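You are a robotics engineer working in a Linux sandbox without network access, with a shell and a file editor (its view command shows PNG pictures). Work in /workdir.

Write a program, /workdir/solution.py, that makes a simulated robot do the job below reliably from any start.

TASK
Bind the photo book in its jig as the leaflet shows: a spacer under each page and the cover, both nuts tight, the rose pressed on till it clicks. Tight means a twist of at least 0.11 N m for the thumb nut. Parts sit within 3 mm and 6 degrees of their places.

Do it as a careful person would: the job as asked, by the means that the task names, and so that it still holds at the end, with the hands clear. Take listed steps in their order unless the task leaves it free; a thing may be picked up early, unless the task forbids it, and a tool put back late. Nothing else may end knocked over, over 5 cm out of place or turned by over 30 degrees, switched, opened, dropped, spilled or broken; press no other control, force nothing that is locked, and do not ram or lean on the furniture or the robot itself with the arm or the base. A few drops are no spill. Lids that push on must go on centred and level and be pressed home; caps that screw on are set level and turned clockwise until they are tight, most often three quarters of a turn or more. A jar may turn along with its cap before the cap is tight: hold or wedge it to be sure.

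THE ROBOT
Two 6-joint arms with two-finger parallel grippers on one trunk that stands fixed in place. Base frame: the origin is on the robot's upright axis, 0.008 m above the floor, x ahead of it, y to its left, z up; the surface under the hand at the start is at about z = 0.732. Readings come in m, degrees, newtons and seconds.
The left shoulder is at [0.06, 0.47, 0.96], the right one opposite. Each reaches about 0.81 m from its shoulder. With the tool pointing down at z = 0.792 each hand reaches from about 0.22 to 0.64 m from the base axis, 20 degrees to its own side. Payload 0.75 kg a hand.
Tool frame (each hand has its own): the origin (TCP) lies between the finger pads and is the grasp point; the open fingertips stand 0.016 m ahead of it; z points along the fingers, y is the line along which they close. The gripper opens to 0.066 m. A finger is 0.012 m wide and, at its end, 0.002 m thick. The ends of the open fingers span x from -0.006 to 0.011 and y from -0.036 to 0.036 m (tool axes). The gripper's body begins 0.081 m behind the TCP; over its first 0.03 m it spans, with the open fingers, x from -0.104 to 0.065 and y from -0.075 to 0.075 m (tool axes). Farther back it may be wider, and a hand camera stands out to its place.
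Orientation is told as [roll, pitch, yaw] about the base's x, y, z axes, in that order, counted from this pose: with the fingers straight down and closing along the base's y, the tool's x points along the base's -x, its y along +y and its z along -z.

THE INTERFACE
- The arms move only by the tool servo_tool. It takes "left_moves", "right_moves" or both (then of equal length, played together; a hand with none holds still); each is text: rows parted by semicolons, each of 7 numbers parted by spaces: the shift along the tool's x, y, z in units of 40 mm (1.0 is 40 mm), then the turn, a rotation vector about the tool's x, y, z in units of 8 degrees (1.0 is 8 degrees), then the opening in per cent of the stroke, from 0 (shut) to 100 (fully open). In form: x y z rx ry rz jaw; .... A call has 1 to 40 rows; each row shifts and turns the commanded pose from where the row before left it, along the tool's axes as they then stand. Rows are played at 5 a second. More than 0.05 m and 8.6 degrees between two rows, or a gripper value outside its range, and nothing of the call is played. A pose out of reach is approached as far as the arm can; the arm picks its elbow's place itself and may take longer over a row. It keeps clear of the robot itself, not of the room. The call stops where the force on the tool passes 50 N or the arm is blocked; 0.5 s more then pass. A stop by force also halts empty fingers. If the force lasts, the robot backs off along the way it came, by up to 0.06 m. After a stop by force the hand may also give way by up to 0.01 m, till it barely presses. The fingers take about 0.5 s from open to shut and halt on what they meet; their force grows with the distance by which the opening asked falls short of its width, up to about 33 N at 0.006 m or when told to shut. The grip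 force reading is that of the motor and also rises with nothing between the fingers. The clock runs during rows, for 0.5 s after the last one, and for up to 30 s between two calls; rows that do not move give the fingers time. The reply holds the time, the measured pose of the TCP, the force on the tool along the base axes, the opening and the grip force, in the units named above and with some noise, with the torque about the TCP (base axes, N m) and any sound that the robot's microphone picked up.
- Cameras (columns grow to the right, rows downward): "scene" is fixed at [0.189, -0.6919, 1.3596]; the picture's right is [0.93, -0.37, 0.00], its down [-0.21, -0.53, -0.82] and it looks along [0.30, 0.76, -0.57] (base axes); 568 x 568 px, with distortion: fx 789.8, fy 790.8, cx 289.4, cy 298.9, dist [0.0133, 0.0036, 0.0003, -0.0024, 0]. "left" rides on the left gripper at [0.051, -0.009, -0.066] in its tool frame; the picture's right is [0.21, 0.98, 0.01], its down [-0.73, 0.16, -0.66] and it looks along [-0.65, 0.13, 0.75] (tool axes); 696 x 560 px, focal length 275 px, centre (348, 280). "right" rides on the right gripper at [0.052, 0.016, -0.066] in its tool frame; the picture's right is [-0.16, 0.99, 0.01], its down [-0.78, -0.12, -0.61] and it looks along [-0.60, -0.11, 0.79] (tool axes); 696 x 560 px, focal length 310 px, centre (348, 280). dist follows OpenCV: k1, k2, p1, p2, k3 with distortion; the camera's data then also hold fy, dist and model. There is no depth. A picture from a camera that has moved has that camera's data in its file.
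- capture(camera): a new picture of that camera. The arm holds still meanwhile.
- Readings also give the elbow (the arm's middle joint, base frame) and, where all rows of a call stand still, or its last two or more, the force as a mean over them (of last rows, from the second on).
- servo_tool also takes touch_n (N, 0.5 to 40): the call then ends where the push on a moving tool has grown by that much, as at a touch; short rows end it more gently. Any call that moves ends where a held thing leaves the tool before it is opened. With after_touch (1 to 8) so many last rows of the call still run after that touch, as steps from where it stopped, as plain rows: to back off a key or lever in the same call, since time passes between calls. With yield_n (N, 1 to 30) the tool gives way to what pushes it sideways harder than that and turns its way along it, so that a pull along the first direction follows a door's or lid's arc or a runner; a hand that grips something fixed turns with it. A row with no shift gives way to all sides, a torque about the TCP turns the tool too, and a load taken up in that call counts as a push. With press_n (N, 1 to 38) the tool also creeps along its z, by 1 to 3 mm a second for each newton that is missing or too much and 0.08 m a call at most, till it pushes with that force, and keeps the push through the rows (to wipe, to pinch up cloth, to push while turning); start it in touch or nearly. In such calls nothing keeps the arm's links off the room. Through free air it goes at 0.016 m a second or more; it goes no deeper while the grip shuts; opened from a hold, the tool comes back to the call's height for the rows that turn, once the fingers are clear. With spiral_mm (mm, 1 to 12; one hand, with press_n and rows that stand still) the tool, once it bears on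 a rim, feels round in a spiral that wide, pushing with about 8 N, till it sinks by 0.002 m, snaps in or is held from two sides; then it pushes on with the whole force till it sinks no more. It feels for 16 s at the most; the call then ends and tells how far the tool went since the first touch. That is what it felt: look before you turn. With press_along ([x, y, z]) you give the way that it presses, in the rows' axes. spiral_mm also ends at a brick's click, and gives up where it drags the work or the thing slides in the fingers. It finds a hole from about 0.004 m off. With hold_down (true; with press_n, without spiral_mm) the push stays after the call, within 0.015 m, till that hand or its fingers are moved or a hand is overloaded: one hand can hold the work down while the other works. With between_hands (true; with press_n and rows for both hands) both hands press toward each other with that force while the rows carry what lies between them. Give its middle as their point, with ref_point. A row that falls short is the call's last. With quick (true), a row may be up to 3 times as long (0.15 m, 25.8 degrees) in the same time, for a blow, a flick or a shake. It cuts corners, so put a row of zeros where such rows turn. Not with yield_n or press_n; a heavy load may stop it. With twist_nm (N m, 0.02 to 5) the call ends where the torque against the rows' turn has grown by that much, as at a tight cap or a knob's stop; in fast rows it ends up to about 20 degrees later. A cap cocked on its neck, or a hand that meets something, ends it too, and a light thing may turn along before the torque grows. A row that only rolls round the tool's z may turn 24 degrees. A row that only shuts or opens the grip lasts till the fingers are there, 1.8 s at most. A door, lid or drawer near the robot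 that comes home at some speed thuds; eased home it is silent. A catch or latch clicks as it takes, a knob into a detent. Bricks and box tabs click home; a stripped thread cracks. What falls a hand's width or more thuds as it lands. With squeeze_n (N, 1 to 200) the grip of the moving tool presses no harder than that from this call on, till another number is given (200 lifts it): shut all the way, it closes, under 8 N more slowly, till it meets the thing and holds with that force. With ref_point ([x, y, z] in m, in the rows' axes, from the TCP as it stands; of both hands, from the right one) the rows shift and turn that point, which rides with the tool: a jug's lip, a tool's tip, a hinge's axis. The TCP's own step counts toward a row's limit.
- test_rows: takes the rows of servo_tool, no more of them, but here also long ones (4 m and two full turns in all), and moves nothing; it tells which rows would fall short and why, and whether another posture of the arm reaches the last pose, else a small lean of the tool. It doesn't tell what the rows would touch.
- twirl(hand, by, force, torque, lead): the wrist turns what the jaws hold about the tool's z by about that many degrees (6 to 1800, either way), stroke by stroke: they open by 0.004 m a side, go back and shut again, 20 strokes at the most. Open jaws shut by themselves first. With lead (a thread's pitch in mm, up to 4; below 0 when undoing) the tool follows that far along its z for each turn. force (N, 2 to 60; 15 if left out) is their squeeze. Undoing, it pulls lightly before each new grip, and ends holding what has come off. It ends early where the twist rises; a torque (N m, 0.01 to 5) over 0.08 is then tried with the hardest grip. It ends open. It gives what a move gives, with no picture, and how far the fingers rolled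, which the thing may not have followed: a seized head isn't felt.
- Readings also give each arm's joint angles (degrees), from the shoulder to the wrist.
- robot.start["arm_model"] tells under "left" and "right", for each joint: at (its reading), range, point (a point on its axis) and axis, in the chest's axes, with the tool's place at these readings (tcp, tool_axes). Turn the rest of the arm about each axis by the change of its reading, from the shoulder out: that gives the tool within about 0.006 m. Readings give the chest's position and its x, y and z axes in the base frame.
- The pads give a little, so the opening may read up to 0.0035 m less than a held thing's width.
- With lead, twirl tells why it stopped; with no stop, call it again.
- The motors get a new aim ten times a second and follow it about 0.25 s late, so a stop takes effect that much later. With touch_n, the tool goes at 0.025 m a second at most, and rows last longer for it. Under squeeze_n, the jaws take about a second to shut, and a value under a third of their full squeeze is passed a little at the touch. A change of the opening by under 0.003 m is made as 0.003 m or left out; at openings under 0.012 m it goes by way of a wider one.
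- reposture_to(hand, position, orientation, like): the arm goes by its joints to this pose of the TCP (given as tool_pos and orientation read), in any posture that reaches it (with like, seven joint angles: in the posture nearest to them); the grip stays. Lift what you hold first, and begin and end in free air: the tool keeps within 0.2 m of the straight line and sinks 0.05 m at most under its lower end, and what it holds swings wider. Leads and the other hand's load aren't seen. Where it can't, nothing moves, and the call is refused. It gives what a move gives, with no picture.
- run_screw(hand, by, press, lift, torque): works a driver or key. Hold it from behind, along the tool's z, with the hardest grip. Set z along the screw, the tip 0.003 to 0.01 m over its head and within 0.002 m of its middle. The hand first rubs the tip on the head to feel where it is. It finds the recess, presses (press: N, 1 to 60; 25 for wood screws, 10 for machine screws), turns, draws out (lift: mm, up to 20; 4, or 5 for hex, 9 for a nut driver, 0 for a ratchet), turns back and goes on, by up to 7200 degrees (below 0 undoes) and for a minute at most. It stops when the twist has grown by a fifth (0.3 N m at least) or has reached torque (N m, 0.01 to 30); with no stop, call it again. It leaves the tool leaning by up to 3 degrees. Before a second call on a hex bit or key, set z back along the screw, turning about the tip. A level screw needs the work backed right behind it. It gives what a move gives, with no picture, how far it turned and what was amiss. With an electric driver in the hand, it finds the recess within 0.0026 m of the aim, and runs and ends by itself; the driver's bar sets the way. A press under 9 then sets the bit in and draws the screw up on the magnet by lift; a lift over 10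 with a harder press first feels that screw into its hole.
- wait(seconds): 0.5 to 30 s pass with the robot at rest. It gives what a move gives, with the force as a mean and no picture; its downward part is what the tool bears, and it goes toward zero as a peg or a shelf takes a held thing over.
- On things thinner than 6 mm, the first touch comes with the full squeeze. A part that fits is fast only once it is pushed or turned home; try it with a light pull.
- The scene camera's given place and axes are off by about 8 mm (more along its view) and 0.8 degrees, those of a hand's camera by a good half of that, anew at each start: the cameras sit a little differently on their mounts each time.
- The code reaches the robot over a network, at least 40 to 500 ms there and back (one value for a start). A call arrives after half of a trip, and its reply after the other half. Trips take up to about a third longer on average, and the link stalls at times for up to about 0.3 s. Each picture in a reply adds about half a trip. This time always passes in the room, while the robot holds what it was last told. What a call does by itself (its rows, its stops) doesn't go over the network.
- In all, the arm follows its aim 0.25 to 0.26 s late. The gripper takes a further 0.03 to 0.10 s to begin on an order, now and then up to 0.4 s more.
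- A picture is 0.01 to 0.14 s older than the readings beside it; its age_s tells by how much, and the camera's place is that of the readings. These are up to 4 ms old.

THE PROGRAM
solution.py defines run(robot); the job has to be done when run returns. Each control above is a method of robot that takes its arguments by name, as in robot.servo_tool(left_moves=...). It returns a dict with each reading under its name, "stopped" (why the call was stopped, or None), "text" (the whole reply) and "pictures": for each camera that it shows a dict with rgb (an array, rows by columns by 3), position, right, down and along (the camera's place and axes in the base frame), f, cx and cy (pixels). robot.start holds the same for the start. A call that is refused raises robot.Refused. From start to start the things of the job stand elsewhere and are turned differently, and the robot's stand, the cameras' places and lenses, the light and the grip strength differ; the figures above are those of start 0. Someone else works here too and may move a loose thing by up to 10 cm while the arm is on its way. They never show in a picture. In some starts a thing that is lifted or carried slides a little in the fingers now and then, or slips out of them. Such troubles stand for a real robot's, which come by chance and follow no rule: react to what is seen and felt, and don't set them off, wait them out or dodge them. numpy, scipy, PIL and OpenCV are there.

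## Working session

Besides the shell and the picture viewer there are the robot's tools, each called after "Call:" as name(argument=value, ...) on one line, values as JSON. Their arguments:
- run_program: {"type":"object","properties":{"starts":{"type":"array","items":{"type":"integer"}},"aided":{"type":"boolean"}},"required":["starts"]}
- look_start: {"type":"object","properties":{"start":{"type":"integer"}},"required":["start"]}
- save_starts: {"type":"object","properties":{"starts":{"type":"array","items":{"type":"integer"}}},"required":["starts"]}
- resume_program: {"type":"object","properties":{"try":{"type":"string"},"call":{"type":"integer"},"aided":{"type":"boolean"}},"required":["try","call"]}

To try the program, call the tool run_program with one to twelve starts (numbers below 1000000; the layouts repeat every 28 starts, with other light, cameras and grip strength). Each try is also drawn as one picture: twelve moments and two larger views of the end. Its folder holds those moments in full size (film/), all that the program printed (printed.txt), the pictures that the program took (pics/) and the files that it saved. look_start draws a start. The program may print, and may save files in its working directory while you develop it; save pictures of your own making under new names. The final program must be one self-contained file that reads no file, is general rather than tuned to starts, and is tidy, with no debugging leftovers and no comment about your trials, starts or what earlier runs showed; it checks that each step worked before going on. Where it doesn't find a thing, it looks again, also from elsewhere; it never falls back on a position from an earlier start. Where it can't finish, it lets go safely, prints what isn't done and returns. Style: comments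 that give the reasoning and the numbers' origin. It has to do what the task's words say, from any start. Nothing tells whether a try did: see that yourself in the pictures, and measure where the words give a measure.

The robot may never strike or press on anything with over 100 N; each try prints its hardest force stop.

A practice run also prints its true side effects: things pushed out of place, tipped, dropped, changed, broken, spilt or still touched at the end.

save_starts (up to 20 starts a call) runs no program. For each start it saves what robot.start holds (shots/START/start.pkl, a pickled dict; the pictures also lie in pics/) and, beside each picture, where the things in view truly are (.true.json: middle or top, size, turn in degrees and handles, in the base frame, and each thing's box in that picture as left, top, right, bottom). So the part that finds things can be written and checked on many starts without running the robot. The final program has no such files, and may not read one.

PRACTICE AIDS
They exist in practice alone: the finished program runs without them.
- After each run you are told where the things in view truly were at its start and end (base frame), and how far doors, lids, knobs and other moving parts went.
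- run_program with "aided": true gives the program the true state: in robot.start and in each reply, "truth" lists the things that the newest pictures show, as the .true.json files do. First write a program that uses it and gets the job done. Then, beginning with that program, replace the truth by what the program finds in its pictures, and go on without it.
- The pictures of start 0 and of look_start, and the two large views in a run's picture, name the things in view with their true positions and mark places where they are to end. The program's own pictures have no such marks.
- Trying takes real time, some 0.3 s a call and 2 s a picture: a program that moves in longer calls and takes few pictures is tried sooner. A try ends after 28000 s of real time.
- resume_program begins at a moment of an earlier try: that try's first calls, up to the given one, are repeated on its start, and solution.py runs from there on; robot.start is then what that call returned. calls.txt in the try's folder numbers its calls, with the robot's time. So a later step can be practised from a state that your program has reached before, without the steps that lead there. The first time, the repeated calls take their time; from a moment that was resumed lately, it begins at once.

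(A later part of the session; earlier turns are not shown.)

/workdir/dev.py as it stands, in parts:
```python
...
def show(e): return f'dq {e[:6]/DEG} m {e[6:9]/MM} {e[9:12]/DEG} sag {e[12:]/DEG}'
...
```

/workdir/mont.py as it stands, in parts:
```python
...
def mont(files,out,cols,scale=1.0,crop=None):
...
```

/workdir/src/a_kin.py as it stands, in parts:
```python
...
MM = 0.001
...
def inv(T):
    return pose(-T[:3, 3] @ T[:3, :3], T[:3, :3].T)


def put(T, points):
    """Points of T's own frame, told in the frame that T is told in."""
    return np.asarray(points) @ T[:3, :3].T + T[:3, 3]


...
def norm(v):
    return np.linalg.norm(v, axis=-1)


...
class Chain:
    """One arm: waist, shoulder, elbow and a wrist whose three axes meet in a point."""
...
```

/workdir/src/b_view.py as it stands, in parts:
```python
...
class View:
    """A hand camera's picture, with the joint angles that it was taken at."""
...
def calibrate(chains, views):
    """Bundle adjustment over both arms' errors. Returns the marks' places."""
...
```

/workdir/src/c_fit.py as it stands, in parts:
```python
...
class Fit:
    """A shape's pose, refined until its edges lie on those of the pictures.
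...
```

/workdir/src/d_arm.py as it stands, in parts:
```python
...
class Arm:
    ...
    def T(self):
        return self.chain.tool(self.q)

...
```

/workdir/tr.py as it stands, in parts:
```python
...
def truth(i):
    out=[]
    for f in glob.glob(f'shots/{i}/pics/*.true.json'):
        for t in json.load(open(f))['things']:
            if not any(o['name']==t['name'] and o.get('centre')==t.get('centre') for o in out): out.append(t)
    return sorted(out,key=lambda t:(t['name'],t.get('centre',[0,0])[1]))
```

```bash
cd /workdir && cat src/c_fit.py src/d_arm.py src/e_survey.py
```

```text
# ------------------------------------------------------------- shapes and edge fitting

class Shape:
    """The edges of a part: upright boxes and cylinders, given in mm.

    A box is (x, y, half length, half width, bottom, top, shade), a cylinder is
    (x, y, radius, bottom, top, shade). Where bottom equals top it is only an outline.
    Shade is 1 for what is lighter than its surroundings, -1 for darker, 0 for either.
    """

    def __init__(self, boxes=(), cylinders=()):
        self.boxes, self.cylinders = list(boxes), list(cylinders)
        rows = []                       # point, tangent, outward, shade, is it a bottom edge
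        for x, y, a, b, bottom, top, shade in boxes:
            for out, reach, half in (((1, 0), a, b), ((-1, 0), a, b), ((0, 1), b, a), ((0, -1), b, a)):
                for t in np.linspace(1 - half, half - 1, int(4 + half / 2.5)):
                    for z in {bottom, top}:
                        rows.append([x + out[0] * reach - out[1] * t, y + out[1] * reach + out[0] * t, z,
                                     -out[1], out[0], 0, *out, 0, shade, z < top])
        for x, y, r, bottom, top, shade in cylinders:
            for a in np.linspace(0, 2 * np.pi, int(12 + 2.5 * r), endpoint=False):
                c, s = np.cos(a), np.sin(a)
                for z in {bottom, top}:
                    rows.append([x + r * c, y + r * s, z, -s, c, 0, c, s, 0, shade, z < top])
        self.rows = np.array(rows, float)

    def edges(self, eye):
        """The rows that can be seen from eye (mm, in the part's frame)."""
        facing = np.sum((eye - self.rows[:, :3]) * self.rows[:, 6:9], 1) > 0
        rows = [self.rows[facing | (self.rows[:, 10] == 0)]]
        for x, y, r, bottom, top, shade in self.cylinders:
            away = np.hypot(eye[0] - x, eye[1] - y)
            if top > bottom and away > 1.5 * r:
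                for a in np.arctan2(eye[1] - y, eye[0] - x) + np.array([1, -1]) * np.arccos(r / away):
                    c, s = np.cos(a), np.sin(a)
                    rows.append([[x + r * c, y + r * s, z, 0, 0, 1, c, s, 0, shade, 0]
                                 for z in np.arange(bottom + 0.5, top, 2)])
        return np.vstack(rows)


def find_edges(view, shape, T, scale, reach):
    """Seeks the picture's edge across each edge point of the shape, up to reach (m) away.

    Gives the points, their normals in the picture, where along these the edges lie (px),
    how far that is from the shape (px), and how clear each edge is (0 to 1).
    """
    rows = shape.edges(put(inv(T), view.T[:3, 3]) / (MM * scale))
    at, ahead, out = (view.pixels(put(T, (rows[:, :3] + d) * MM * scale))
                      for d in (0, rows[:, 3:6] / 10, rows[:, 6:9] / 10))
    seen = view.sees(at)
    rows, at, tangent, out = rows[seen], at[seen], (ahead - at)[seen], (out - at)[seen]
    if len(rows) == 0:
        return None
    tangent /= norm(tangent)[:, None] + 1e-9
    normal = tangent[:, ::-1] * [1, -1]
    normal *= np.where(np.sum(normal * out, 1) < 0, -1, 1)[:, None]
    span = max(1.5, reach * view.f / norm(view.T[:3, 3] - T[:3, 3]))
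    steps = np.arange(-int(2 * span) - 3, int(2 * span) + 4) / 2
    line = at[:, None] + steps[:, None] * normal[:, None]
    profile = sum(sample(view.rgb, line + k * tangent[:, None]).astype(float) for k in (-1.5, -0.5, 0.5, 1.5)) / 4
    slope = profile[:, 2:] - profile[:, :-2]
    steep = norm(slope) / np.sqrt(3)
    # An edge between two dark things counts for more than the same step between light ones.
    strength = steep / np.sqrt((profile[:, 1:-1].mean(-1) + 15) / 128)
    peak = ((steep[:, 1:-1] >= steep[:, 2:]) & (steep[:, 1:-1] > steep[:, :-2])
            & (slope[:, 1:-1].sum(-1) * rows[:, 9:10] <= 0) & view.sees(line)[:, 2:-2])
    merit = peak * np.minimum(strength[:, 1:-1], 25) * np.exp(-(steps[2:-2] / span) ** 2)
    i, k = np.arange(len(rows)), merit.argmax(1) + 1
    a, b, c = steep[i, k - 1], steep[i, k], steep[i, k + 1]
    off = steps[k + 1] + np.clip((a - c) / np.minimum(a - 2 * b + c, -1e-6) / 4, -0.25, 0.25)
    clear = np.clip((strength[i, k] - 2) / 5, 0, 1) * peak[i, k - 1]        # the grain is 1 to 2 levels
    return rows[:, :3] * MM, normal, np.sum(normal * at, 1) + off, off, clear


class Fit:
    """A shape's pose, refined until its edges lie on those of the pictures.

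    spread tells how far the pose may be from its first guess, along and about the part's own
    axes, and in scale. quality is the share of the edge points in view that found an edge.
    """

    def __init__(self, views, shape, T, scale, spread, reaches=(4, 2.5, 1.5, 1, 0.7)):
        guess, first_scale = T, scale
        axes = np.eye(7)
        axes[:3, :3] = axes[3:6, 3:6] = T[:3, :3]
        prior = axes @ np.diag(1 / np.square(spread)) @ axes.T
        for reach in reaches:
            found = [(v, find_edges(v, shape, T, scale, reach * MM)) for v in views]
            for soften in (1, 0.5, 0.25):
                H, g = prior.copy(), prior @ np.r_[gap(guess, T), scale - first_scale]
                for view, edges in found:
                    if edges is None:
                        continue
                    points, normal, target, _, clear = edges
                    arm = points @ T[:3, :3].T
                    p = put(inv(view.T), arm * scale + T[:3, 3])
                    flat = np.sum(normal * p[:, :2], 1) / p[:, 2]
                    miss = flat * view.f + normal @ view.centre - target
                    J = (np.c_[normal, -flat] * view.f / p[:, 2:]) @ view.T[:3, :3].T
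                    J = np.c_[J, np.cross(arm * scale, J), np.sum(J * arm, 1)]
                    blur = np.maximum(0.5, soften * reach * MM * view.f / p[:, 2])
                    weight = clear / (1 + (miss / blur) ** 2) ** 2
                    H += (J.T * weight) @ J
                    g += (J.T * weight) @ miss
                step = -np.linalg.solve(H, g)
                T, scale = nudged(T, step), scale + step[6]
        self.T, self.scale = T, scale
        found = [find_edges(v, shape, T, scale, 0) for v in views]
        hits = np.concatenate([[0]] + [e[4] * np.exp(-(e[3] / 1.2) ** 4) for e in found if e is not None])
        self.seen = len(hits) / len(shape.rows)
        self.quality = hits.mean() * min(1, self.seen / 0.3)


# ------------------------------------------------------------------------------ motion

DOWN = np.diag([-1.0, 1.0, -1.0])       # the tool's axes at roll = pitch = yaw = 0
STROKE = 66 * MM
ROUNDING = np.array([0.03 * MM] * 3 + [0.03 * DEG] * 3)     # readings come in 0.1 mm and 0.1 degrees
# Joint ranges, some degrees inside arm_model's, and clear of the stretched elbow and wrist.
LOWEST = np.array([-150, -40, 27, -150, 14, -170]) * DEG
HIGHEST = np.array([150, 67, 150, 150, 120, 170]) * DEG


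def tool_axes(yaw, tilt):
    """Fingers down, then leant about the line they close along; tilt > 0 raises the camera."""
    return rz(yaw) @ DOWN @ ry(tilt)


def room(q):
    """How far a posture is from the nearest end of a joint's range; below 0 it is past it."""
    return -1.0 if q is None else min(np.min(q - LOWEST), np.min(HIGHEST - q))


class Slack:
    """Kalman filter for the play between each joint's aim and its reading.

    Friction holds a soft joint still until its aim is some way off: (aim - reading) lies in
    a band, and at the band's edge while the joint turns. At the shoulder that band is worth
    2 cm of height. The state is the bands' middles (6), their half widths (6), and the
    chance error of the pose last commanded (6).
    """

    SCATTER = np.array([0.42 * MM] * 3 + [0.2 * DEG] * 3)           # the arm's repeatability
    HALF = np.array([0.17, 0.85, 0.38, 0.14, 0.2, 0.14]) * DEG      # this arm type's half widths

    def __init__(self):
        self.x = np.r_[np.zeros(6), self.HALF, np.zeros(6)]
        self.P = np.diag(np.r_[1.5 * self.HALF, 0.2 * self.HALF, self.SCATTER] ** 2)

    def age(self, travel, kept):
        """The bands drift as the posture changes (rad); a move keeps a share of the chance error."""
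        keep = np.r_[np.ones(12), kept]
        drift = np.r_[self.HALF * [0.1, 0.3, 0.3, 0.3, 0.5, 0.3], self.HALF * 0.05]
        self.x *= keep
        self.P = self.P * np.outer(keep, keep) + np.diag(np.r_[travel * drift ** 2, (1 - kept ** 2) * self.SCATTER ** 2])

    def learn(self, lag, ways, to_joints):
        """ways is 1 or -1 for each joint that was last dragged forward or back, else 0."""
        beyond = lag - self.x[:6] - to_joints @ self.x[12:]
        ways = np.where((ways == 0) & (abs(beyond) > self.x[6:12]), np.sign(beyond), ways)
        used = ways != 0
        H = np.c_[np.eye(6), np.diag(ways), to_joints][used]
        rounding = to_joints[used] * ROUNDING
        S = H @ self.P @ H.T + rounding @ rounding.T + np.diag((0.3 * np.minimum(self.HALF[used], 0.3 * DEG)) ** 2)
        gain = np.linalg.solve(S, H @ self.P).T
        self.x += gain @ (lag[used] - H @ self.x)
        self.x[6:12] = np.maximum(self.x[6:12], 0.4 * self.HALF)
        self.P -= gain @ S @ gain.T


class Arm:
    """Moves one arm so that its readings, not its commands, arrive where they should."""

    def __init__(self, robot, side):
        self.robot, self.side = robot, side
        self.sign = 1 if side == "left" else -1
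        self.chain = Chain(robot.start, side)
        self.slack, self.dice = Slack(), np.random.default_rng(0)
        self.read(robot.start)
        self.command, self.jaw = self.chain.forward(self.q), self.opening

    def read(self, reply):
        axes = Rotation.from_euler("xyz", reply[self.side + "_orientation"], degrees=True).as_matrix()
        self.q = self.chain.backward(pose(reply[self.side + "_tool_pos"], axes @ DOWN))
        self.opening = reply[self.side + "_opening"]
        self.reply = reply

    @property
    def T(self):
        return self.chain.tool(self.q)

    @property
    def aim(self):
        return self.chain.backward(self.command)

    def play(self, poses, **options):
        """Sends commanded poses as rows, which the robot takes to 0.1 mm and 0.01 degrees."""
        rows = []
        for T in poses:
            step = gap(self.command, T)
            for left in range(1 + int(max(norm(step[:3]) / (44 * MM), norm(step[3:]) / (8 * DEG))), 0, -1):
                move = inv(self.command) @ T
                shift = np.round(move[:3, 3] / left / MM, 1)
                turn = np.round(turn_of(move[:3, :3]) / left / DEG, 2)
                self.command = self.command @ pose(shift * MM, rot(turn * DEG))
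                numbers = [*shift / 40, *turn / 8, np.clip(100 * self.jaw / STROKE, 0, 100)]
                rows.append(" ".join(f"{n:.5f}" for n in numbers))
        for first in range(0, len(rows), 40):
            moves = {self.side + "_moves": ";".join(rows[first:first + 40])}
            self.read(self.robot.servo_tool(**moves, **options))
            if self.reply["stopped"] or "out of reach" in self.reply["text"]:
                self.command = self.chain.forward(self.q)       # the robot starts anew from here
                raise Trouble(f"the {self.side} arm stopped short: {self.reply['stopped'] or 'out of reach'}")

    def follow(self, path, learn=True, **options):
        """Leads the readings along a path of postures, each aim ahead by its joint's play."""
        # Every row scatters anew, which shakes a slow joint ahead by about that scatter.
        to_joints = np.linalg.inv(self.chain.jacobian(path[-1]))
        shaken = np.minimum(norm(to_joints * Slack.SCATTER), 0.6 * self.slack.x[6:12])
        middle, half = self.slack.x[:6], self.slack.x[6:12] - shaken
        first, last, lag, ways, poses = self.q, self.q, self.aim - self.q, np.zeros(6), []
        for q in path:
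            turning = abs(q - last) > 0.05 * DEG
            ways = np.where(turning, np.sign(q - last), ways)
            lag = np.where(turning, middle + ways * half, lag)
            last = np.where(turning, q, last)
            poses.append(self.chain.forward(q + lag))
        self.slack.age(norm((last - first)[:3]) + norm((last - first)[3:]) / 4, np.zeros(6))
        self.play(poses + poses[-1:], **options)
        if learn:
            self.slack.learn(self.aim - self.q + ways * shaken, ways, to_joints)

    def posture(self, T):
        q = self.chain.reading(T)
        if room(q) < -2 * DEG:
            raise Trouble(f"a pose is out of the {self.side} arm's reach")
        return q

    def swing(self, q):
        """Goes to a posture by the joints, without dipping on the way."""
        here, there = self.chain.forward(self.q), self.chain.forward(q)
        path = []
        for s in eased(max(norm(there[:3, 3] - here[:3, 3]) / (25 * MM), np.max(abs(q - self.q)) / (5 * DEG))):
            between = self.q + s * (q - self.q)
            T = self.chain.forward(between)
            lifted = self.chain.backward(raised(T, here[2, 3] + s * (there[2, 3] - here[2, 3]) - T[2, 3]))
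            path.append(lifted if room(lifted) > -3 * DEG else between)
        self.follow(path)

    def glide(self, T, learn=True):
        """Goes straight to a true pose, to a millimetre or two."""
        here, step = self.T, gap(self.T, T)
        shares = eased(max(norm(step[:3]) / (8 * MM), norm(step[3:]) / (4 * DEG)))
        self.follow([self.posture(nudged(here, s * step)) for s in shares], learn)

    def nudge(self, T, learn=True):
        """One small correction toward a true pose.

        It only shifts the command, since a turn would add its own scatter. Shifts are tried
        on many likely versions of the joints' play, and the one that does best is sent.
        """
        J = self.chain.jacobian(self.q)
        to_joints, wanted = np.linalg.inv(J), gap(self.T, T)
        self.slack.age(0.01, np.repeat([0.5, 1], 3))
        x = self.dice.multivariate_normal(np.zeros(18), self.slack.P, 40, check_valid="ignore")
        x = self.slack.x + np.r_[x, -x]
        pull = self.aim - self.q - x[:, :6] - x[:, 12:] @ to_joints.T
        weights = np.array([1, 1, 0.4, 15 * MM, 15 * MM, 35 * MM])     # a turn counts by its lever
        best = self.dice.normal(size=(20, 3)) * [4 * MM, 4 * MM, 10 * MM] + wanted[:3]
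        for _ in range(6):
            shifts = self.dice.multivariate_normal(best.mean(0), 2 * np.cov(best.T), 250, check_valid="ignore")
            drive = pull + (shifts @ to_joints[:, :3].T)[:, None]
            moved = drive - np.clip(drive, -x[:, 6:12], x[:, 6:12])
            best = shifts[np.argsort(np.sum(((moved @ J.T - wanted) * weights) ** 2, (1, 2)))[:20]]
        before = self.q
        self.play([nudged(self.command, np.r_[best[0], 0, 0, 0])] * 2)
        if learn:
            dragged = abs(self.q - before) > 0.02 * DEG + 4.5 * norm(to_joints * ROUNDING)
            self.slack.learn(self.aim - self.q, np.sign(self.q - before) * dragged, to_joints)

    def look(self):
        picture = self.robot.capture(camera=self.side)["pictures"][self.side]
        return View(self.chain, picture, self.opening)


def eased(rows):
    """Shares of a move, from above 0 to 1, that begin and end slowly so that nothing swings over."""
    return (1 - np.cos(np.linspace(0, np.pi, 6 + int(rows))[1:])) / 2


# ------------------------------------------------------------------------------ survey

# Looks for the calibration: the spot looked at (x, and y toward the arm's own side), the
# hand's yaw and tilt in degrees, and the camera's height. They turn every wrist joint widely,
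# which tells the errors apart, and together they cover the bench.
LOOKS = [(0.42, 0.05, 20, 5, 0.32), (0.45, 0.18, -10, 10, 0.28), (0.45, 0.05, -50, 25, 0.20),
         (0.50, 0.10, -105, 25, 0.26), (0.36, 0.05, -90, 5, 0.18), (0.33, 0.20, 20, 25, 0.26),
         (0.42, 0.05, 50, 0, 0.18), (0.42, 0.15, 100, 25, 0.20), (0.35, 0.05, 150, 5, 0.20),
         (0.50, 0.15, 170, 25, 0.24)]


def park(arm):
    arm.swing(arm.posture(pose([0.3, 0.45 * arm.sign, 1.0], DOWN)))


def survey(arm):
    views = []
    for x, y, yaw, tilt, height in LOOKS:
        R = tool_axes(-arm.sign * yaw * DEG, tilt * DEG)
        sight = R @ [-0.3, 0, 1]
        p = [x, arm.sign * y, TABLE_GUESS + 0.01] + sight * height / sight[2] - R @ arm.chain.given_mount[:3, 3]
        p[0] = min(p[0], 0.47)          # short of the leaflet, wherever that stands
        inward = (arm.chain.shoulder - p) * [1, 1, 0]
        while room(arm.chain.reading(pose(p, R))) < 3 * DEG:
            p = p + 0.02 * inward
        arm.swing(arm.posture(pose(p, R)))
        views.append(arm.look())
    park(arm)
    return views
```

```bash
cd /workdir && cat dev.py mont.py tr.py fing.py simarm.py e5.py
```

```text
import glob,pickle,time,sys,os,json
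for _f in sorted(glob.glob('/workdir/src/*.py')): exec(compile(open(_f).read(),_f,'exec'))
from mont import mont
np.set_printoptions(suppress=True,linewidth=200,precision=2)
def show(e): return f'dq {e[:6]/DEG} m {e[6:9]/MM} {e[9:12]/DEG} sag {e[12:]/DEG}'
def load5():
    st=pickle.load(open('shots/0/start.pkl','rb'));ch={s:Chain(st,s) for s in('right','left')}
    A=pickle.load(open('runs/005_start0/log.pkl','rb'))
    return ch,[View(ch[l[1]],l[3]['pictures'][l[1]],l[2][l[1]+'_opening']) for l in A if l[0]=='cap'],[l[1] for l in A if l[0]=='other']
def flat(v,T,lo,hi,res=.125*MM,z=0,grid=10,gamma=1):
    g=level_grid(np.array(lo)*MM,np.array(hi)*MM,res,z*MM).transpose(1,0,2)
    o=np.ascontiguousarray((255*(sample(v.rgb,v.pixels(put(T,g)),cv2.INTER_CUBIC)[...,::-1]/255)**gamma).astype(np.uint8))
    if grid:
        for x in range(-200,200,grid):
            for y in range(-200,200,grid):
                p=(int(round((x-lo[0])*MM/res)),int(round((y-lo[1])*MM/res)));cv2.drawMarker(o,p,(255,0,0) if x*y else (0,0,255),0,7)
    return o
def plot(series,out,w=1100,h=170):
    ims=[]
    for name,Y,rng in series:
        im=np.full((h,w,3),255,np.uint8);Y=np.array(Y).reshape(len(Y),-1)
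        cv2.line(im,(0,h//2),(w,h//2),(200,200,200));cv2.line(im,(0,0),(w,0),(0,0,0))
        for k in range(Y.shape[1]):
            p=np.c_[np.linspace(5,w-5,len(Y)),h/2-Y[:,k]/rng*h/2].astype(np.int32);col=[(0,0,255),(0,160,0),(255,0,0),(0,0,0),(200,0,200),(0,180,180)][k]
            cv2.polylines(im,[p],False,col,1,cv2.LINE_AA)
            for x in p: cv2.circle(im,tuple(int(i) for i in x),2,col,-1)
        cv2.putText(im,f'{name} +-{rng}',(5,15),0,.5,(0,0,0));ims.append(im)
    cv2.imwrite(out,np.vstack(ims))
import cv2,numpy as np,sys
def mont(files,out,cols,scale=1.0,crop=None):
    ims=[]
    for f in files:
        im=cv2.imread(f) if isinstance(f,str) else f
        if crop: im=im[crop[1]:crop[3],crop[0]:crop[2]]
        if scale!=1: im=cv2.resize(im,None,fx=scale,fy=scale,interpolation=cv2.INTER_CUBIC if scale>1 else cv2.INTER_AREA)
        ims.append(im)
    h=max(i.shape[0] for i in ims);w=max(i.shape[1] for i in ims)
    rows=(len(ims)+cols-1)//cols
    o=np.zeros((rows*h,cols*w,3),np.uint8)
    for k,im in enumerate(ims):
        o[k//cols*h:k//cols*h+im.shape[0],k%cols*w:k%cols*w+im.shape[1]]=im
    cv2.imwrite(out,o)
import json,pickle,glob
def truth(i):
    out=[]
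    for f in glob.glob(f'shots/{i}/pics/*.true.json'):
        for t in json.load(open(f))['things']:
            if not any(o['name']==t['name'] and o.get('centre')==t.get('centre') for o in out): out.append(t)
    return sorted(out,key=lambda t:(t['name'],t.get('centre',[0,0])[1]))
from dev import *
from scipy.optimize import least_squares
ch,V,O=pickle.load(open('cal5.pkl','rb'))
# finger corners: A inner -x, B inner +x, C outer +x ; slopes
def lines(p):
    A=np.array([p[0],p[3],p[4]]);B=np.array([p[1],p[3],p[4]]);C=np.array([p[1],p[2],p[4]])
    return [(A,A+np.array([p[5],p[6],-1])*25),(A,B),(C,C+np.array([p[7],p[8],-1])*20)]
class FS:
    def __init__(s,p,op):
        r=[]
        for sd in(1,-1):
            for (a,b),out in zip(lines(p),([-1,0,0],[0,0,1],[0,1,0])):
                m=np.array([1,sd,1])
                for t in np.linspace(.15,.85,10): r.append([*((a+(b-a)*t+[0,op/2/MM,0])*m),*((b-a)/norm(b-a)*m),*(np.array(out)*m),-1,0])
        s.rows=np.array(r)
    def edges(s,e): return s.rows
if __name__=='__main__':
    p=np.array([-1.5,8.5,2,0,16.4,-.35,.06,.35,.35]);vs=[V[i] for i in (31,32,35)]
    for v in V: v.free[:]=1
    for reach in(2,1.5,1,.5):
        F=[find_edges(v,FS(p,v.opening),v.tool,1,reach*MM) for v in vs]
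        s=least_squares(lambda x:np.concatenate([(np.sum(v.pixels(put(v.tool,FS(x,v.opening).rows[:,:3]*MM))*f[1],1)-f[2])*f[4] for v,f in zip(vs,F)]+[(x-p)*.1]),p,loss='cauchy',f_scale=reach/2);p=s.x
    print(p.round(3).tolist(),np.median(abs(s.fun)))
    for i in (0,11,15,18,36,38,40,47,48):
        v=V[i];f=Fit([v],FS(p,v.opening),v.tool,1,[.003]*3+[1e-4]*4,(2,1,.7));print(i,put(inv(v.tool),f.T[:3,3])/MM,f.quality)
from dev import *
class Fake:
    class Refused(Exception): pass
    def __init__(s,seed=0,start=0):
        s.start=pickle.load(open(f'shots/{start}/start.pkl','rb'));s.rng=np.random.default_rng(seed);s.S={};s.calls=0
        for side in('left','right'):
            c=Chain(s.start,side);T=pose(s.start[side+'_tool_pos'],Rotation.from_euler('xyz',s.start[side+'_orientation'],degrees=True).as_matrix()@DOWN)
            s.S[side]=dict(c=c,cmd=T,q=c.backward(T),n=np.zeros(6),h=np.array([.15,.85,.42,.1,.17,.1])*DEG*s.rng.uniform(.8,1.2,6),op=.066)
    def servo_tool(s,left_moves=None,right_moves=None,**k):
        side='left' if left_moves else 'right';A=s.S[side];c=A['c'];s.trace=[];s.calls+=1
        for r in (left_moves or right_moves).split(';'):
            r=np.array(r.split(),float);A['cmd']=A['cmd']@pose(r[:3]*.04,rot(r[3:6]*8*DEG));rho=.5
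            if abs(r[:6]).max()>0: A['n'][:3]=rho*A['n'][:3]+np.sqrt(1-rho**2)*s.rng.normal(size=3)*.4*MM
            if abs(r[3:6]).max()>0: A['n'][3:]=rho*A['n'][3:]+np.sqrt(1-rho**2)*s.rng.normal(size=3)*.18*DEG
            aim=c.backward(nudged(A['cmd'],A['n']));rr=norm((A['cmd'][:3,3]-c.shoulder)[:2])
            mid=np.array([0,-1.1*rr,.6*rr,0,-.2,0])*DEG
            A['q']=np.clip(A['q'],aim-mid-A['h'],aim-mid+A['h']);A['op']=r[6]*.00066;s.trace.append(A['q'])
        o=dict(stopped=None,text='',t=0)
        for side,A in s.S.items():
            T=A['c'].forward(A['q']);o[side+'_tool_pos']=T[:3,3].round(4);o[side+'_orientation']=Rotation.from_matrix(T[:3,:3]@DOWN).as_euler('xyz',degrees=True).round(1)
            o[side+'_joint angles']=np.insert(A['q']/DEG*np.tile([1 if side=='right' else -1,1],3),2,0).round(1);o[side+'_opening']=A['op']
        return o
def old(a,T):
    a.swing(a.posture(raised(T,.025)));a.glide(raised(T,.007))
    for i in range(8):
        a.nudge(raised(T,.003))
        if norm(gap(a.T,T)[:2])<.3*MM: break
    a.nudge(raised(T,-.001))
def slant(a,T,r,t):
    u=np.r_[np.cos(a.posture(T)[0]),np.sin(a.posture(T)[0]),0];return np.r_[UP-r*u+t*np.cross(UP,u),0,0,0]
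def kf(r,t,stops):
    def f(a,T):
        d=slant(a,T,r,t);a.swing(a.posture(nudged(T,.028*d)));a.glide(nudged(T,.018*d))
        for h in stops: a.nudge(nudged(T,h*MM*d))
    return f
def avg(r,t,stops,g):
    def f(a,T):
        d=slant(a,T,r,t);a.swing(a.posture(nudged(T,.028*d)));a.glide(nudged(T,.018*d));off=None
        for k,h in enumerate(stops):
            now=a.command[:3,3]-a.T[:3,3];off=now if k<2 else off+g*(now-off)
            a.play([pose(T[:3,3]+h*MM*d[:3]+off,a.command[:3,:3])])
    return f
if __name__=='__main__':
  for name,f in [('old',old),('kf',kf(.2,.25,(13,9,6,3,0))),('kf0',kf(0,0,(10,5,2,0))),('kf-',kf(-.3,.1,(10,5,2,0))),('kfs',kf(0,0,(10,5,3,2,1,0))),('kfl',kf(0,0,(15,10,5,0)))]:
    E=[]
    for seed in range(6):
        a=Arm(Fake(seed),'right');c=a.chain;rng=np.random.default_rng(seed)
        for k in range(4): a.swing(c.backward(pose([.35,-.15,.88]+rng.normal(size=3)*.03,tool_axes(rng.uniform(-90,90)*DEG,10*DEG))))
        for k in range(12):
            T=pose([.45+.006*k,-.05+.004*k,.80],tool_axes(-88*DEG,30*DEG))
            a.swing(c.backward(pose([.38,-.1,.86],tool_axes(rng.uniform(-90,0)*DEG,10*DEG))));f(a,T);E.append(gap(T,a.T)/([MM]*3+[DEG]*3))
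    E=np.array(E);l=norm(E[:,:2]);print(name,'mean',E.mean(0),'sd',E.std(0),'rms %.2f p>1 %.2f'%(np.sqrt((l**2).mean()),(l>1).mean()))
import pickle
def run(robot):
    arms=[Arm(robot,'right'),Arm(robot,'left')];park(arms[1]);V=survey(arms[0])+survey(arms[1])
    pickle.dump(([a.chain.__dict__ for a in arms],[dict(v.__dict__,chain=int(v.chain is arms[1].chain)) for v in V]),open('views.pkl','wb'))
```

```bash
cd /workdir && cat >> dev.py <<'E'
def loadviews(path):
    cs,vs=pickle.load(open(path,'rb'));ch=[]
    for d in cs:
        c=Chain.__new__(Chain);c.__dict__.update(d);ch.append(c)
    V=[]
    for d in vs:
        v=View.__new__(View);v.__dict__.update(d);v.chain=ch[d['chain']];V.append(v)
    return ch,V
E
cat > an12.py <<'E'
from dev import *
from tr import truth
def lines(p):
    A=np.array([p[0],p[3],p[4]]);B=np.array([p[1],p[3],p[4]]);C=np.array([p[1],p[2],p[4]])
    return [(A,A+np.array([p[5],p[6],-1])*25),(A,B),(C,C+np.array([p[7],p[8],-1])*20)]
class FS:
    def __init__(s,p,op):
        r=[]
        for sd in(1,-1):
            for (a,b),out in zip(lines(p),([-1,0,0],[0,0,1],[0,1,0])):
                m=np.array([1,sd,1])
                for t in np.linspace(.15,.85,10): r.append([*((a+(b-a)*t+[0,op/2/MM,0])*m),*((b-a)/norm(b-a)*m),*(np.array(out)*m),-1,0])
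        s.rows=np.array(r)
    def edges(s,e): return s.rows
P=np.array([-2,7.8,2.6,0,16.5,-.38,.06,.25,.44])
if __name__=='__main__':
  for i in (1,2,3,5,8,13):
    ch,V=loadviews(f'runs/012_start{i}/views.pkl');t=time.time()
    try: X=calibrate(ch,V)
    except Trouble as e: print(i,e);continue
    print(i,len(X),'%.1fs'%(time.time()-t),[round(v.f) for v in (V[0],V[-1])])
    for c in ch: print('  ',show(c.errors))
    h,e=np.histogram(X[:,2]/MM,np.arange(700,790,1));k=np.argsort(-h)[:5];print('  z',e[k],h[k],[ (t['centre'][2],t['size'][2]) for t in truth(i) if t['name']=='thumb nut'])
    for vs in (V[:10],V[10:]):
        o=[]
        for v in vs:
            fr=v.free.copy();v.free[:]=1
            f=Fit([v],FS(P,v.opening),v.tool,1,[.003]*3+[1e-4]*4,(3,2,1,.7));o.append(np.r_[put(inv(v.tool),f.T[:3,3])/MM,f.quality]);v.free=fr
        print('  finger',np.median(o,0),np.std(o,0))
    pickle.dump(([c.__dict__ for c in ch],[dict(v.__dict__,chain=ch.index(v.chain)) for v in V]),open(f'runs/012_start{i}/cal.pkl','wb'));np.save(f'runs/012_start{i}/X.npy',X)
E
python an12.py; python fing.py
```

```text
1 3965 8.3s [302, 285]
   dq [-0.8  -0.64  0.99  0.16  0.18  2.78] m [ 1.23  2.43 -4.6 ] [-0.1  -0.39  0.04] sag [ 0.29 -0.76  1.17]
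   dq [ 0.62 -0.16  0.55 -3.31 -2.26  1.95] m [-2.64 -4.6  -0.74] [-0.01 -0.01  0.05] sag [ 0.02 -0.65  1.53]
  z [756 755 757 746 747] [1042  509  386  347  182] [(0.751, 0.012), (0.751, 0.012)]
  finger [-0.54  0.17 -0.09  0.63] [0.05 0.03 0.09 0.02]
  finger [ 0.   -0.68 -0.66  0.59] [0.14 0.02 0.04 0.02]
2 3409 8.2s [251, 291]
   dq [-0.01 -0.13  0.01  0.43 -0.42  1.23] m [-0.33  3.58  5.14] [ 0.15 -0.18  0.01] sag [ 0.04  0.31 -0.79]
   dq [ 0.97 -0.41  0.44 -1.98  0.55 -1.07] m [ 0.68 -0.75  2.67] [-0.15  0.35 -0.02] sag [ 0.31 -0.54 -0.78]
  z [763 762 752 753 756] [904 453 294 186 179] [(0.755, 0.012), (0.755, 0.012)]
  finger [-0.15 -0.16 -0.63  0.61] [0.08 0.17 0.27 0.03]
  finger [-0.49 -0.07 -0.54  0.61] [0.63 0.13 0.44 0.06]
3 3786 8.0s [317, 277]
   dq [ 0.74  0.09  0.43 -2.5  -0.03  2.12] m [ 1.77 -3.79  7.44] [-0.32 -0.06  0.05] sag [-0.27  0.37  0.67]
   dq [-0.75  0.17 -0.09  1.58 -0.01 -1.85] m [ 2.75  4.03 -0.6 ] [ 0.12  0.47 -0.04] sag [-0.37  0.7  -0.41]
  z [746 745 743 742 735] [605 330 288 284 230] [(0.739, 0.012), (0.739, 0.012)]
  finger [-0.11  0.14 -0.08  0.54] [0.12 0.18 0.39 0.03]
  finger [-0.02  0.01 -0.85  0.62] [0.04 0.02 0.04 0.02]
5 4064 8.4s [252, 304]
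   dq [-0.02 -0.44  0.2  -0.58  1.97 -2.92] m [ 1.15 -3.2   3.16] [ 0.21 -0.5  -0.04] sag [ 0.16  0.15 -1.87]
   dq [ 0.62 -0.83  0.62 -2.31  1.12 -4.71] m [-2.34  0.67  2.74] [ 0.7  -0.68 -0.08] sag [ 0.44 -1.12 -1.67]
  z [756 755 746 749 745] [703 499 446 253 225] [(0.745, 0.011), (0.745, 0.011)]
  finger [-0.28  0.03 -1.09  0.63] [0.03 0.02 0.05 0.01]
  finger [ 0.04 -0.17 -1.3   0.56] [0.04 0.01 0.03 0.02]
8 5154 8.6s [261, 264]
   dq [ 0.55  0.49 -0.27 -2.24 -0.65  1.11] m [-5.14 -2.58 10.9 ] [0.09 0.01 0.02] sag [-0.23  1.21 -0.33]
   dq [-0.69  0.47 -0.05  1.08 -1.74  3.5 ] m [ 3.06  0.76 -1.3 ] [ 0.27 -0.43  0.06] sag [-0.04  0.25  0.38]
  z [746 747 748 737 745] [875 808 665 386 367] [(0.744, 0.011), (0.744, 0.011)]
  finger [-0.09 -0.21 -1.05  0.6 ] [0.13 0.18 0.28 0.03]
  finger [ 0.07 -0.08 -0.33  0.61] [0.04 0.02 0.03 0.03]
13 2551 8.9s [316, 305]
   dq [ 0.6   0.31 -0.83  0.21 -0.5  -0.61] m [ 4.47 -3.36 -8.45] [-0.08  0.12 -0.  ] sag [ 0.03 -0.04  0.21]
   dq [-0.27 -0.19  0.39  2.59  0.93 -3.67] m [-4.35  3.6  -1.23] [ 0.22  0.07 -0.07] sag [ 0.1   0.17 -0.44]
  z [752 742 751 753 743] [365 259 207 146 141] [(0.745, 0.012), (0.745, 0.012)]
  finger [-0.03 -0.42 -0.69  0.63] [0.06 0.04 0.07 0.01]
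  finger [ 0.1  -0.4  -0.68  0.57] [0.02 0.01 0.02 0.01]
[-1.965, 7.768, 2.611, 0.126, 17.133, -0.383, 0.113, 0.199, 0.442] 0.11940019563803617
0 [ 0.18  0.08 -0.12] 0.9786360944414126
11 [ 0.16  0.08 -0.06] 0.9782292485564785
15 [ 0.16  0.07 -0.1 ] 0.8911348342822526
18 [ 0.18  0.09 -0.1 ] 0.9789959689006749
36 [ 0.76 -0.01 -1.65] 0.9687945959539696
38 [ 0.76  0.01 -1.6 ] 0.968805782730953
40 [ 0.77 -0.05 -1.54] 0.9720785547031888
47 [ 0.7  -0.02 -1.4 ] 0.9740155613963535
48 [ 0.75  0.   -1.43] 0.9726942721252599
```

```bash
cd /workdir && rm -f v/*.png && cat > t.py <<'E'
from dev import *
ch,V=loadviews('runs/012_start1/cal.pkl')
mont([v.rgb[...,::-1] for v in V],'v/a.png',5,.5)
E
python t.py; python -c "
from tr import *
for t in truth(0): print(t)"
```

```text
{'name': 'book cover', 'centre': [0.508, 0.168, 0.742], 'size': [0.102, 0.054, 0.007], 'yaw': -8.0, 'tilt': 6, 'foot_top_z': [0.735, 0.75], 'box': [244, 281, 325, 317]}
{'name': 'book page', 'centre': [0.51, -0.247, 0.745], 'size': [0.102, 0.054, 0.007], 'yaw': 68.0, 'tilt': 0, 'foot_top_z': [0.742, 0.749], 'box': [405, 479, 477, 567]}
{'name': 'book page', 'centre': [0.44, -0.195, 0.745], 'size': [0.102, 0.054, 0.007], 'yaw': 86.0, 'tilt': 0, 'foot_top_z': [0.742, 0.749], 'box': [309, 459, 397, 551]}
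{'name': 'book page', 'centre': [0.31, 0.158, 0.744], 'size': [0.102, 0.054, 0.007], 'yaw': 93.0, 'tilt': 0, 'foot_top_z': [0.741, 0.747], 'box': [113, 307, 176, 363]}
{'name': 'book page', 'centre': [0.402, 0.159, 0.744], 'size': [0.102, 0.054, 0.007], 'yaw': -105.0, 'tilt': 0, 'foot_top_z': [0.741, 0.747], 'box': [191, 294, 235, 344]}
{'name': 'chimney', 'centre': [0.419, 0.402, 0.748], 'size': [0.015, 0.015, 0.032], 'yaw': -111.0, 'tilt': 0, 'foot_top_z': [0.731, 0.764], 'box': [172, 216, 183, 238]}
{'name': 'rose button', 'centre': [0.574, -0.007, 0.739], 'size': [0.022, 0.021, 0.015], 'yaw': -81.0, 'tilt': 0, 'foot_top_z': [0.731, 0.746], 'box': [377, 354, 394, 372]}
{'name': 'rose pot', 'centre': [0.398, 0.32, 0.746], 'size': [0.018, 0.018, 0.029], 'yaw': -50.0, 'tilt': 0, 'foot_top_z': [0.731, 0.76], 'box': [172, 247, 184, 267]}
{'name': 'rose pot', 'centre': [0.457, 0.376, 0.746], 'size': [0.018, 0.018, 0.029], 'yaw': -96.0, 'tilt': 0, 'foot_top_z': [0.731, 0.76], 'box': [199, 222, 208, 242]}
{'name': 'spacer strip', 'centre': [0.316, -0.11, 0.744], 'size': [0.102, 0.015, 0.004], 'yaw': 16.0, 'tilt': 0, 'foot_top_z': [0.742, 0.746], 'box': [159, 450, 252, 505]}
{'name': 'spacer strip', 'centre': [0.303, -0.063, 0.744], 'size': [0.102, 0.015, 0.004], 'yaw': 1.0, 'tilt': 0, 'foot_top_z': [0.742, 0.746], 'box': [134, 430, 231, 468]}
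{'name': 'spacer strip', 'centre': [0.306, -0.039, 0.744], 'size': [0.102, 0.015, 0.004], 'yaw': 10.0, 'tilt': 0, 'foot_top_z': [0.742, 0.746], 'box': [133, 413, 224, 456]}
{'name': 'spacer strip', 'centre': [0.308, -0.004, 0.744], 'size': [0.102, 0.015, 0.004], 'yaw': -2.0, 'tilt': 0, 'foot_top_z': [0.742, 0.746], 'box': [126, 397, 219, 429]}
{'name': 'spacer strip', 'centre': [0.301, 0.062, 0.733], 'size': [0.102, 0.015, 0.004], 'yaw': 2.0, 'tilt': 0, 'foot_top_z': [0.731, 0.735], 'box': [111, 370, 198, 402]}
{'name': 'thumb nut', 'centre': [0.621, -0.22, 0.737], 'size': [0.018, 0.018, 0.011], 'yaw': -175.0, 'tilt': 0, 'foot_top_z': [0.731, 0.743], 'box': [510, 465, 529, 485]}
{'name': 'thumb nut', 'centre': [0.596, -0.052, 0.737], 'size': [0.018, 0.018, 0.011], 'yaw': -133.0, 'tilt': 0, 'foot_top_z': [0.731, 0.743], 'box': [411, 374, 427, 391]}
```

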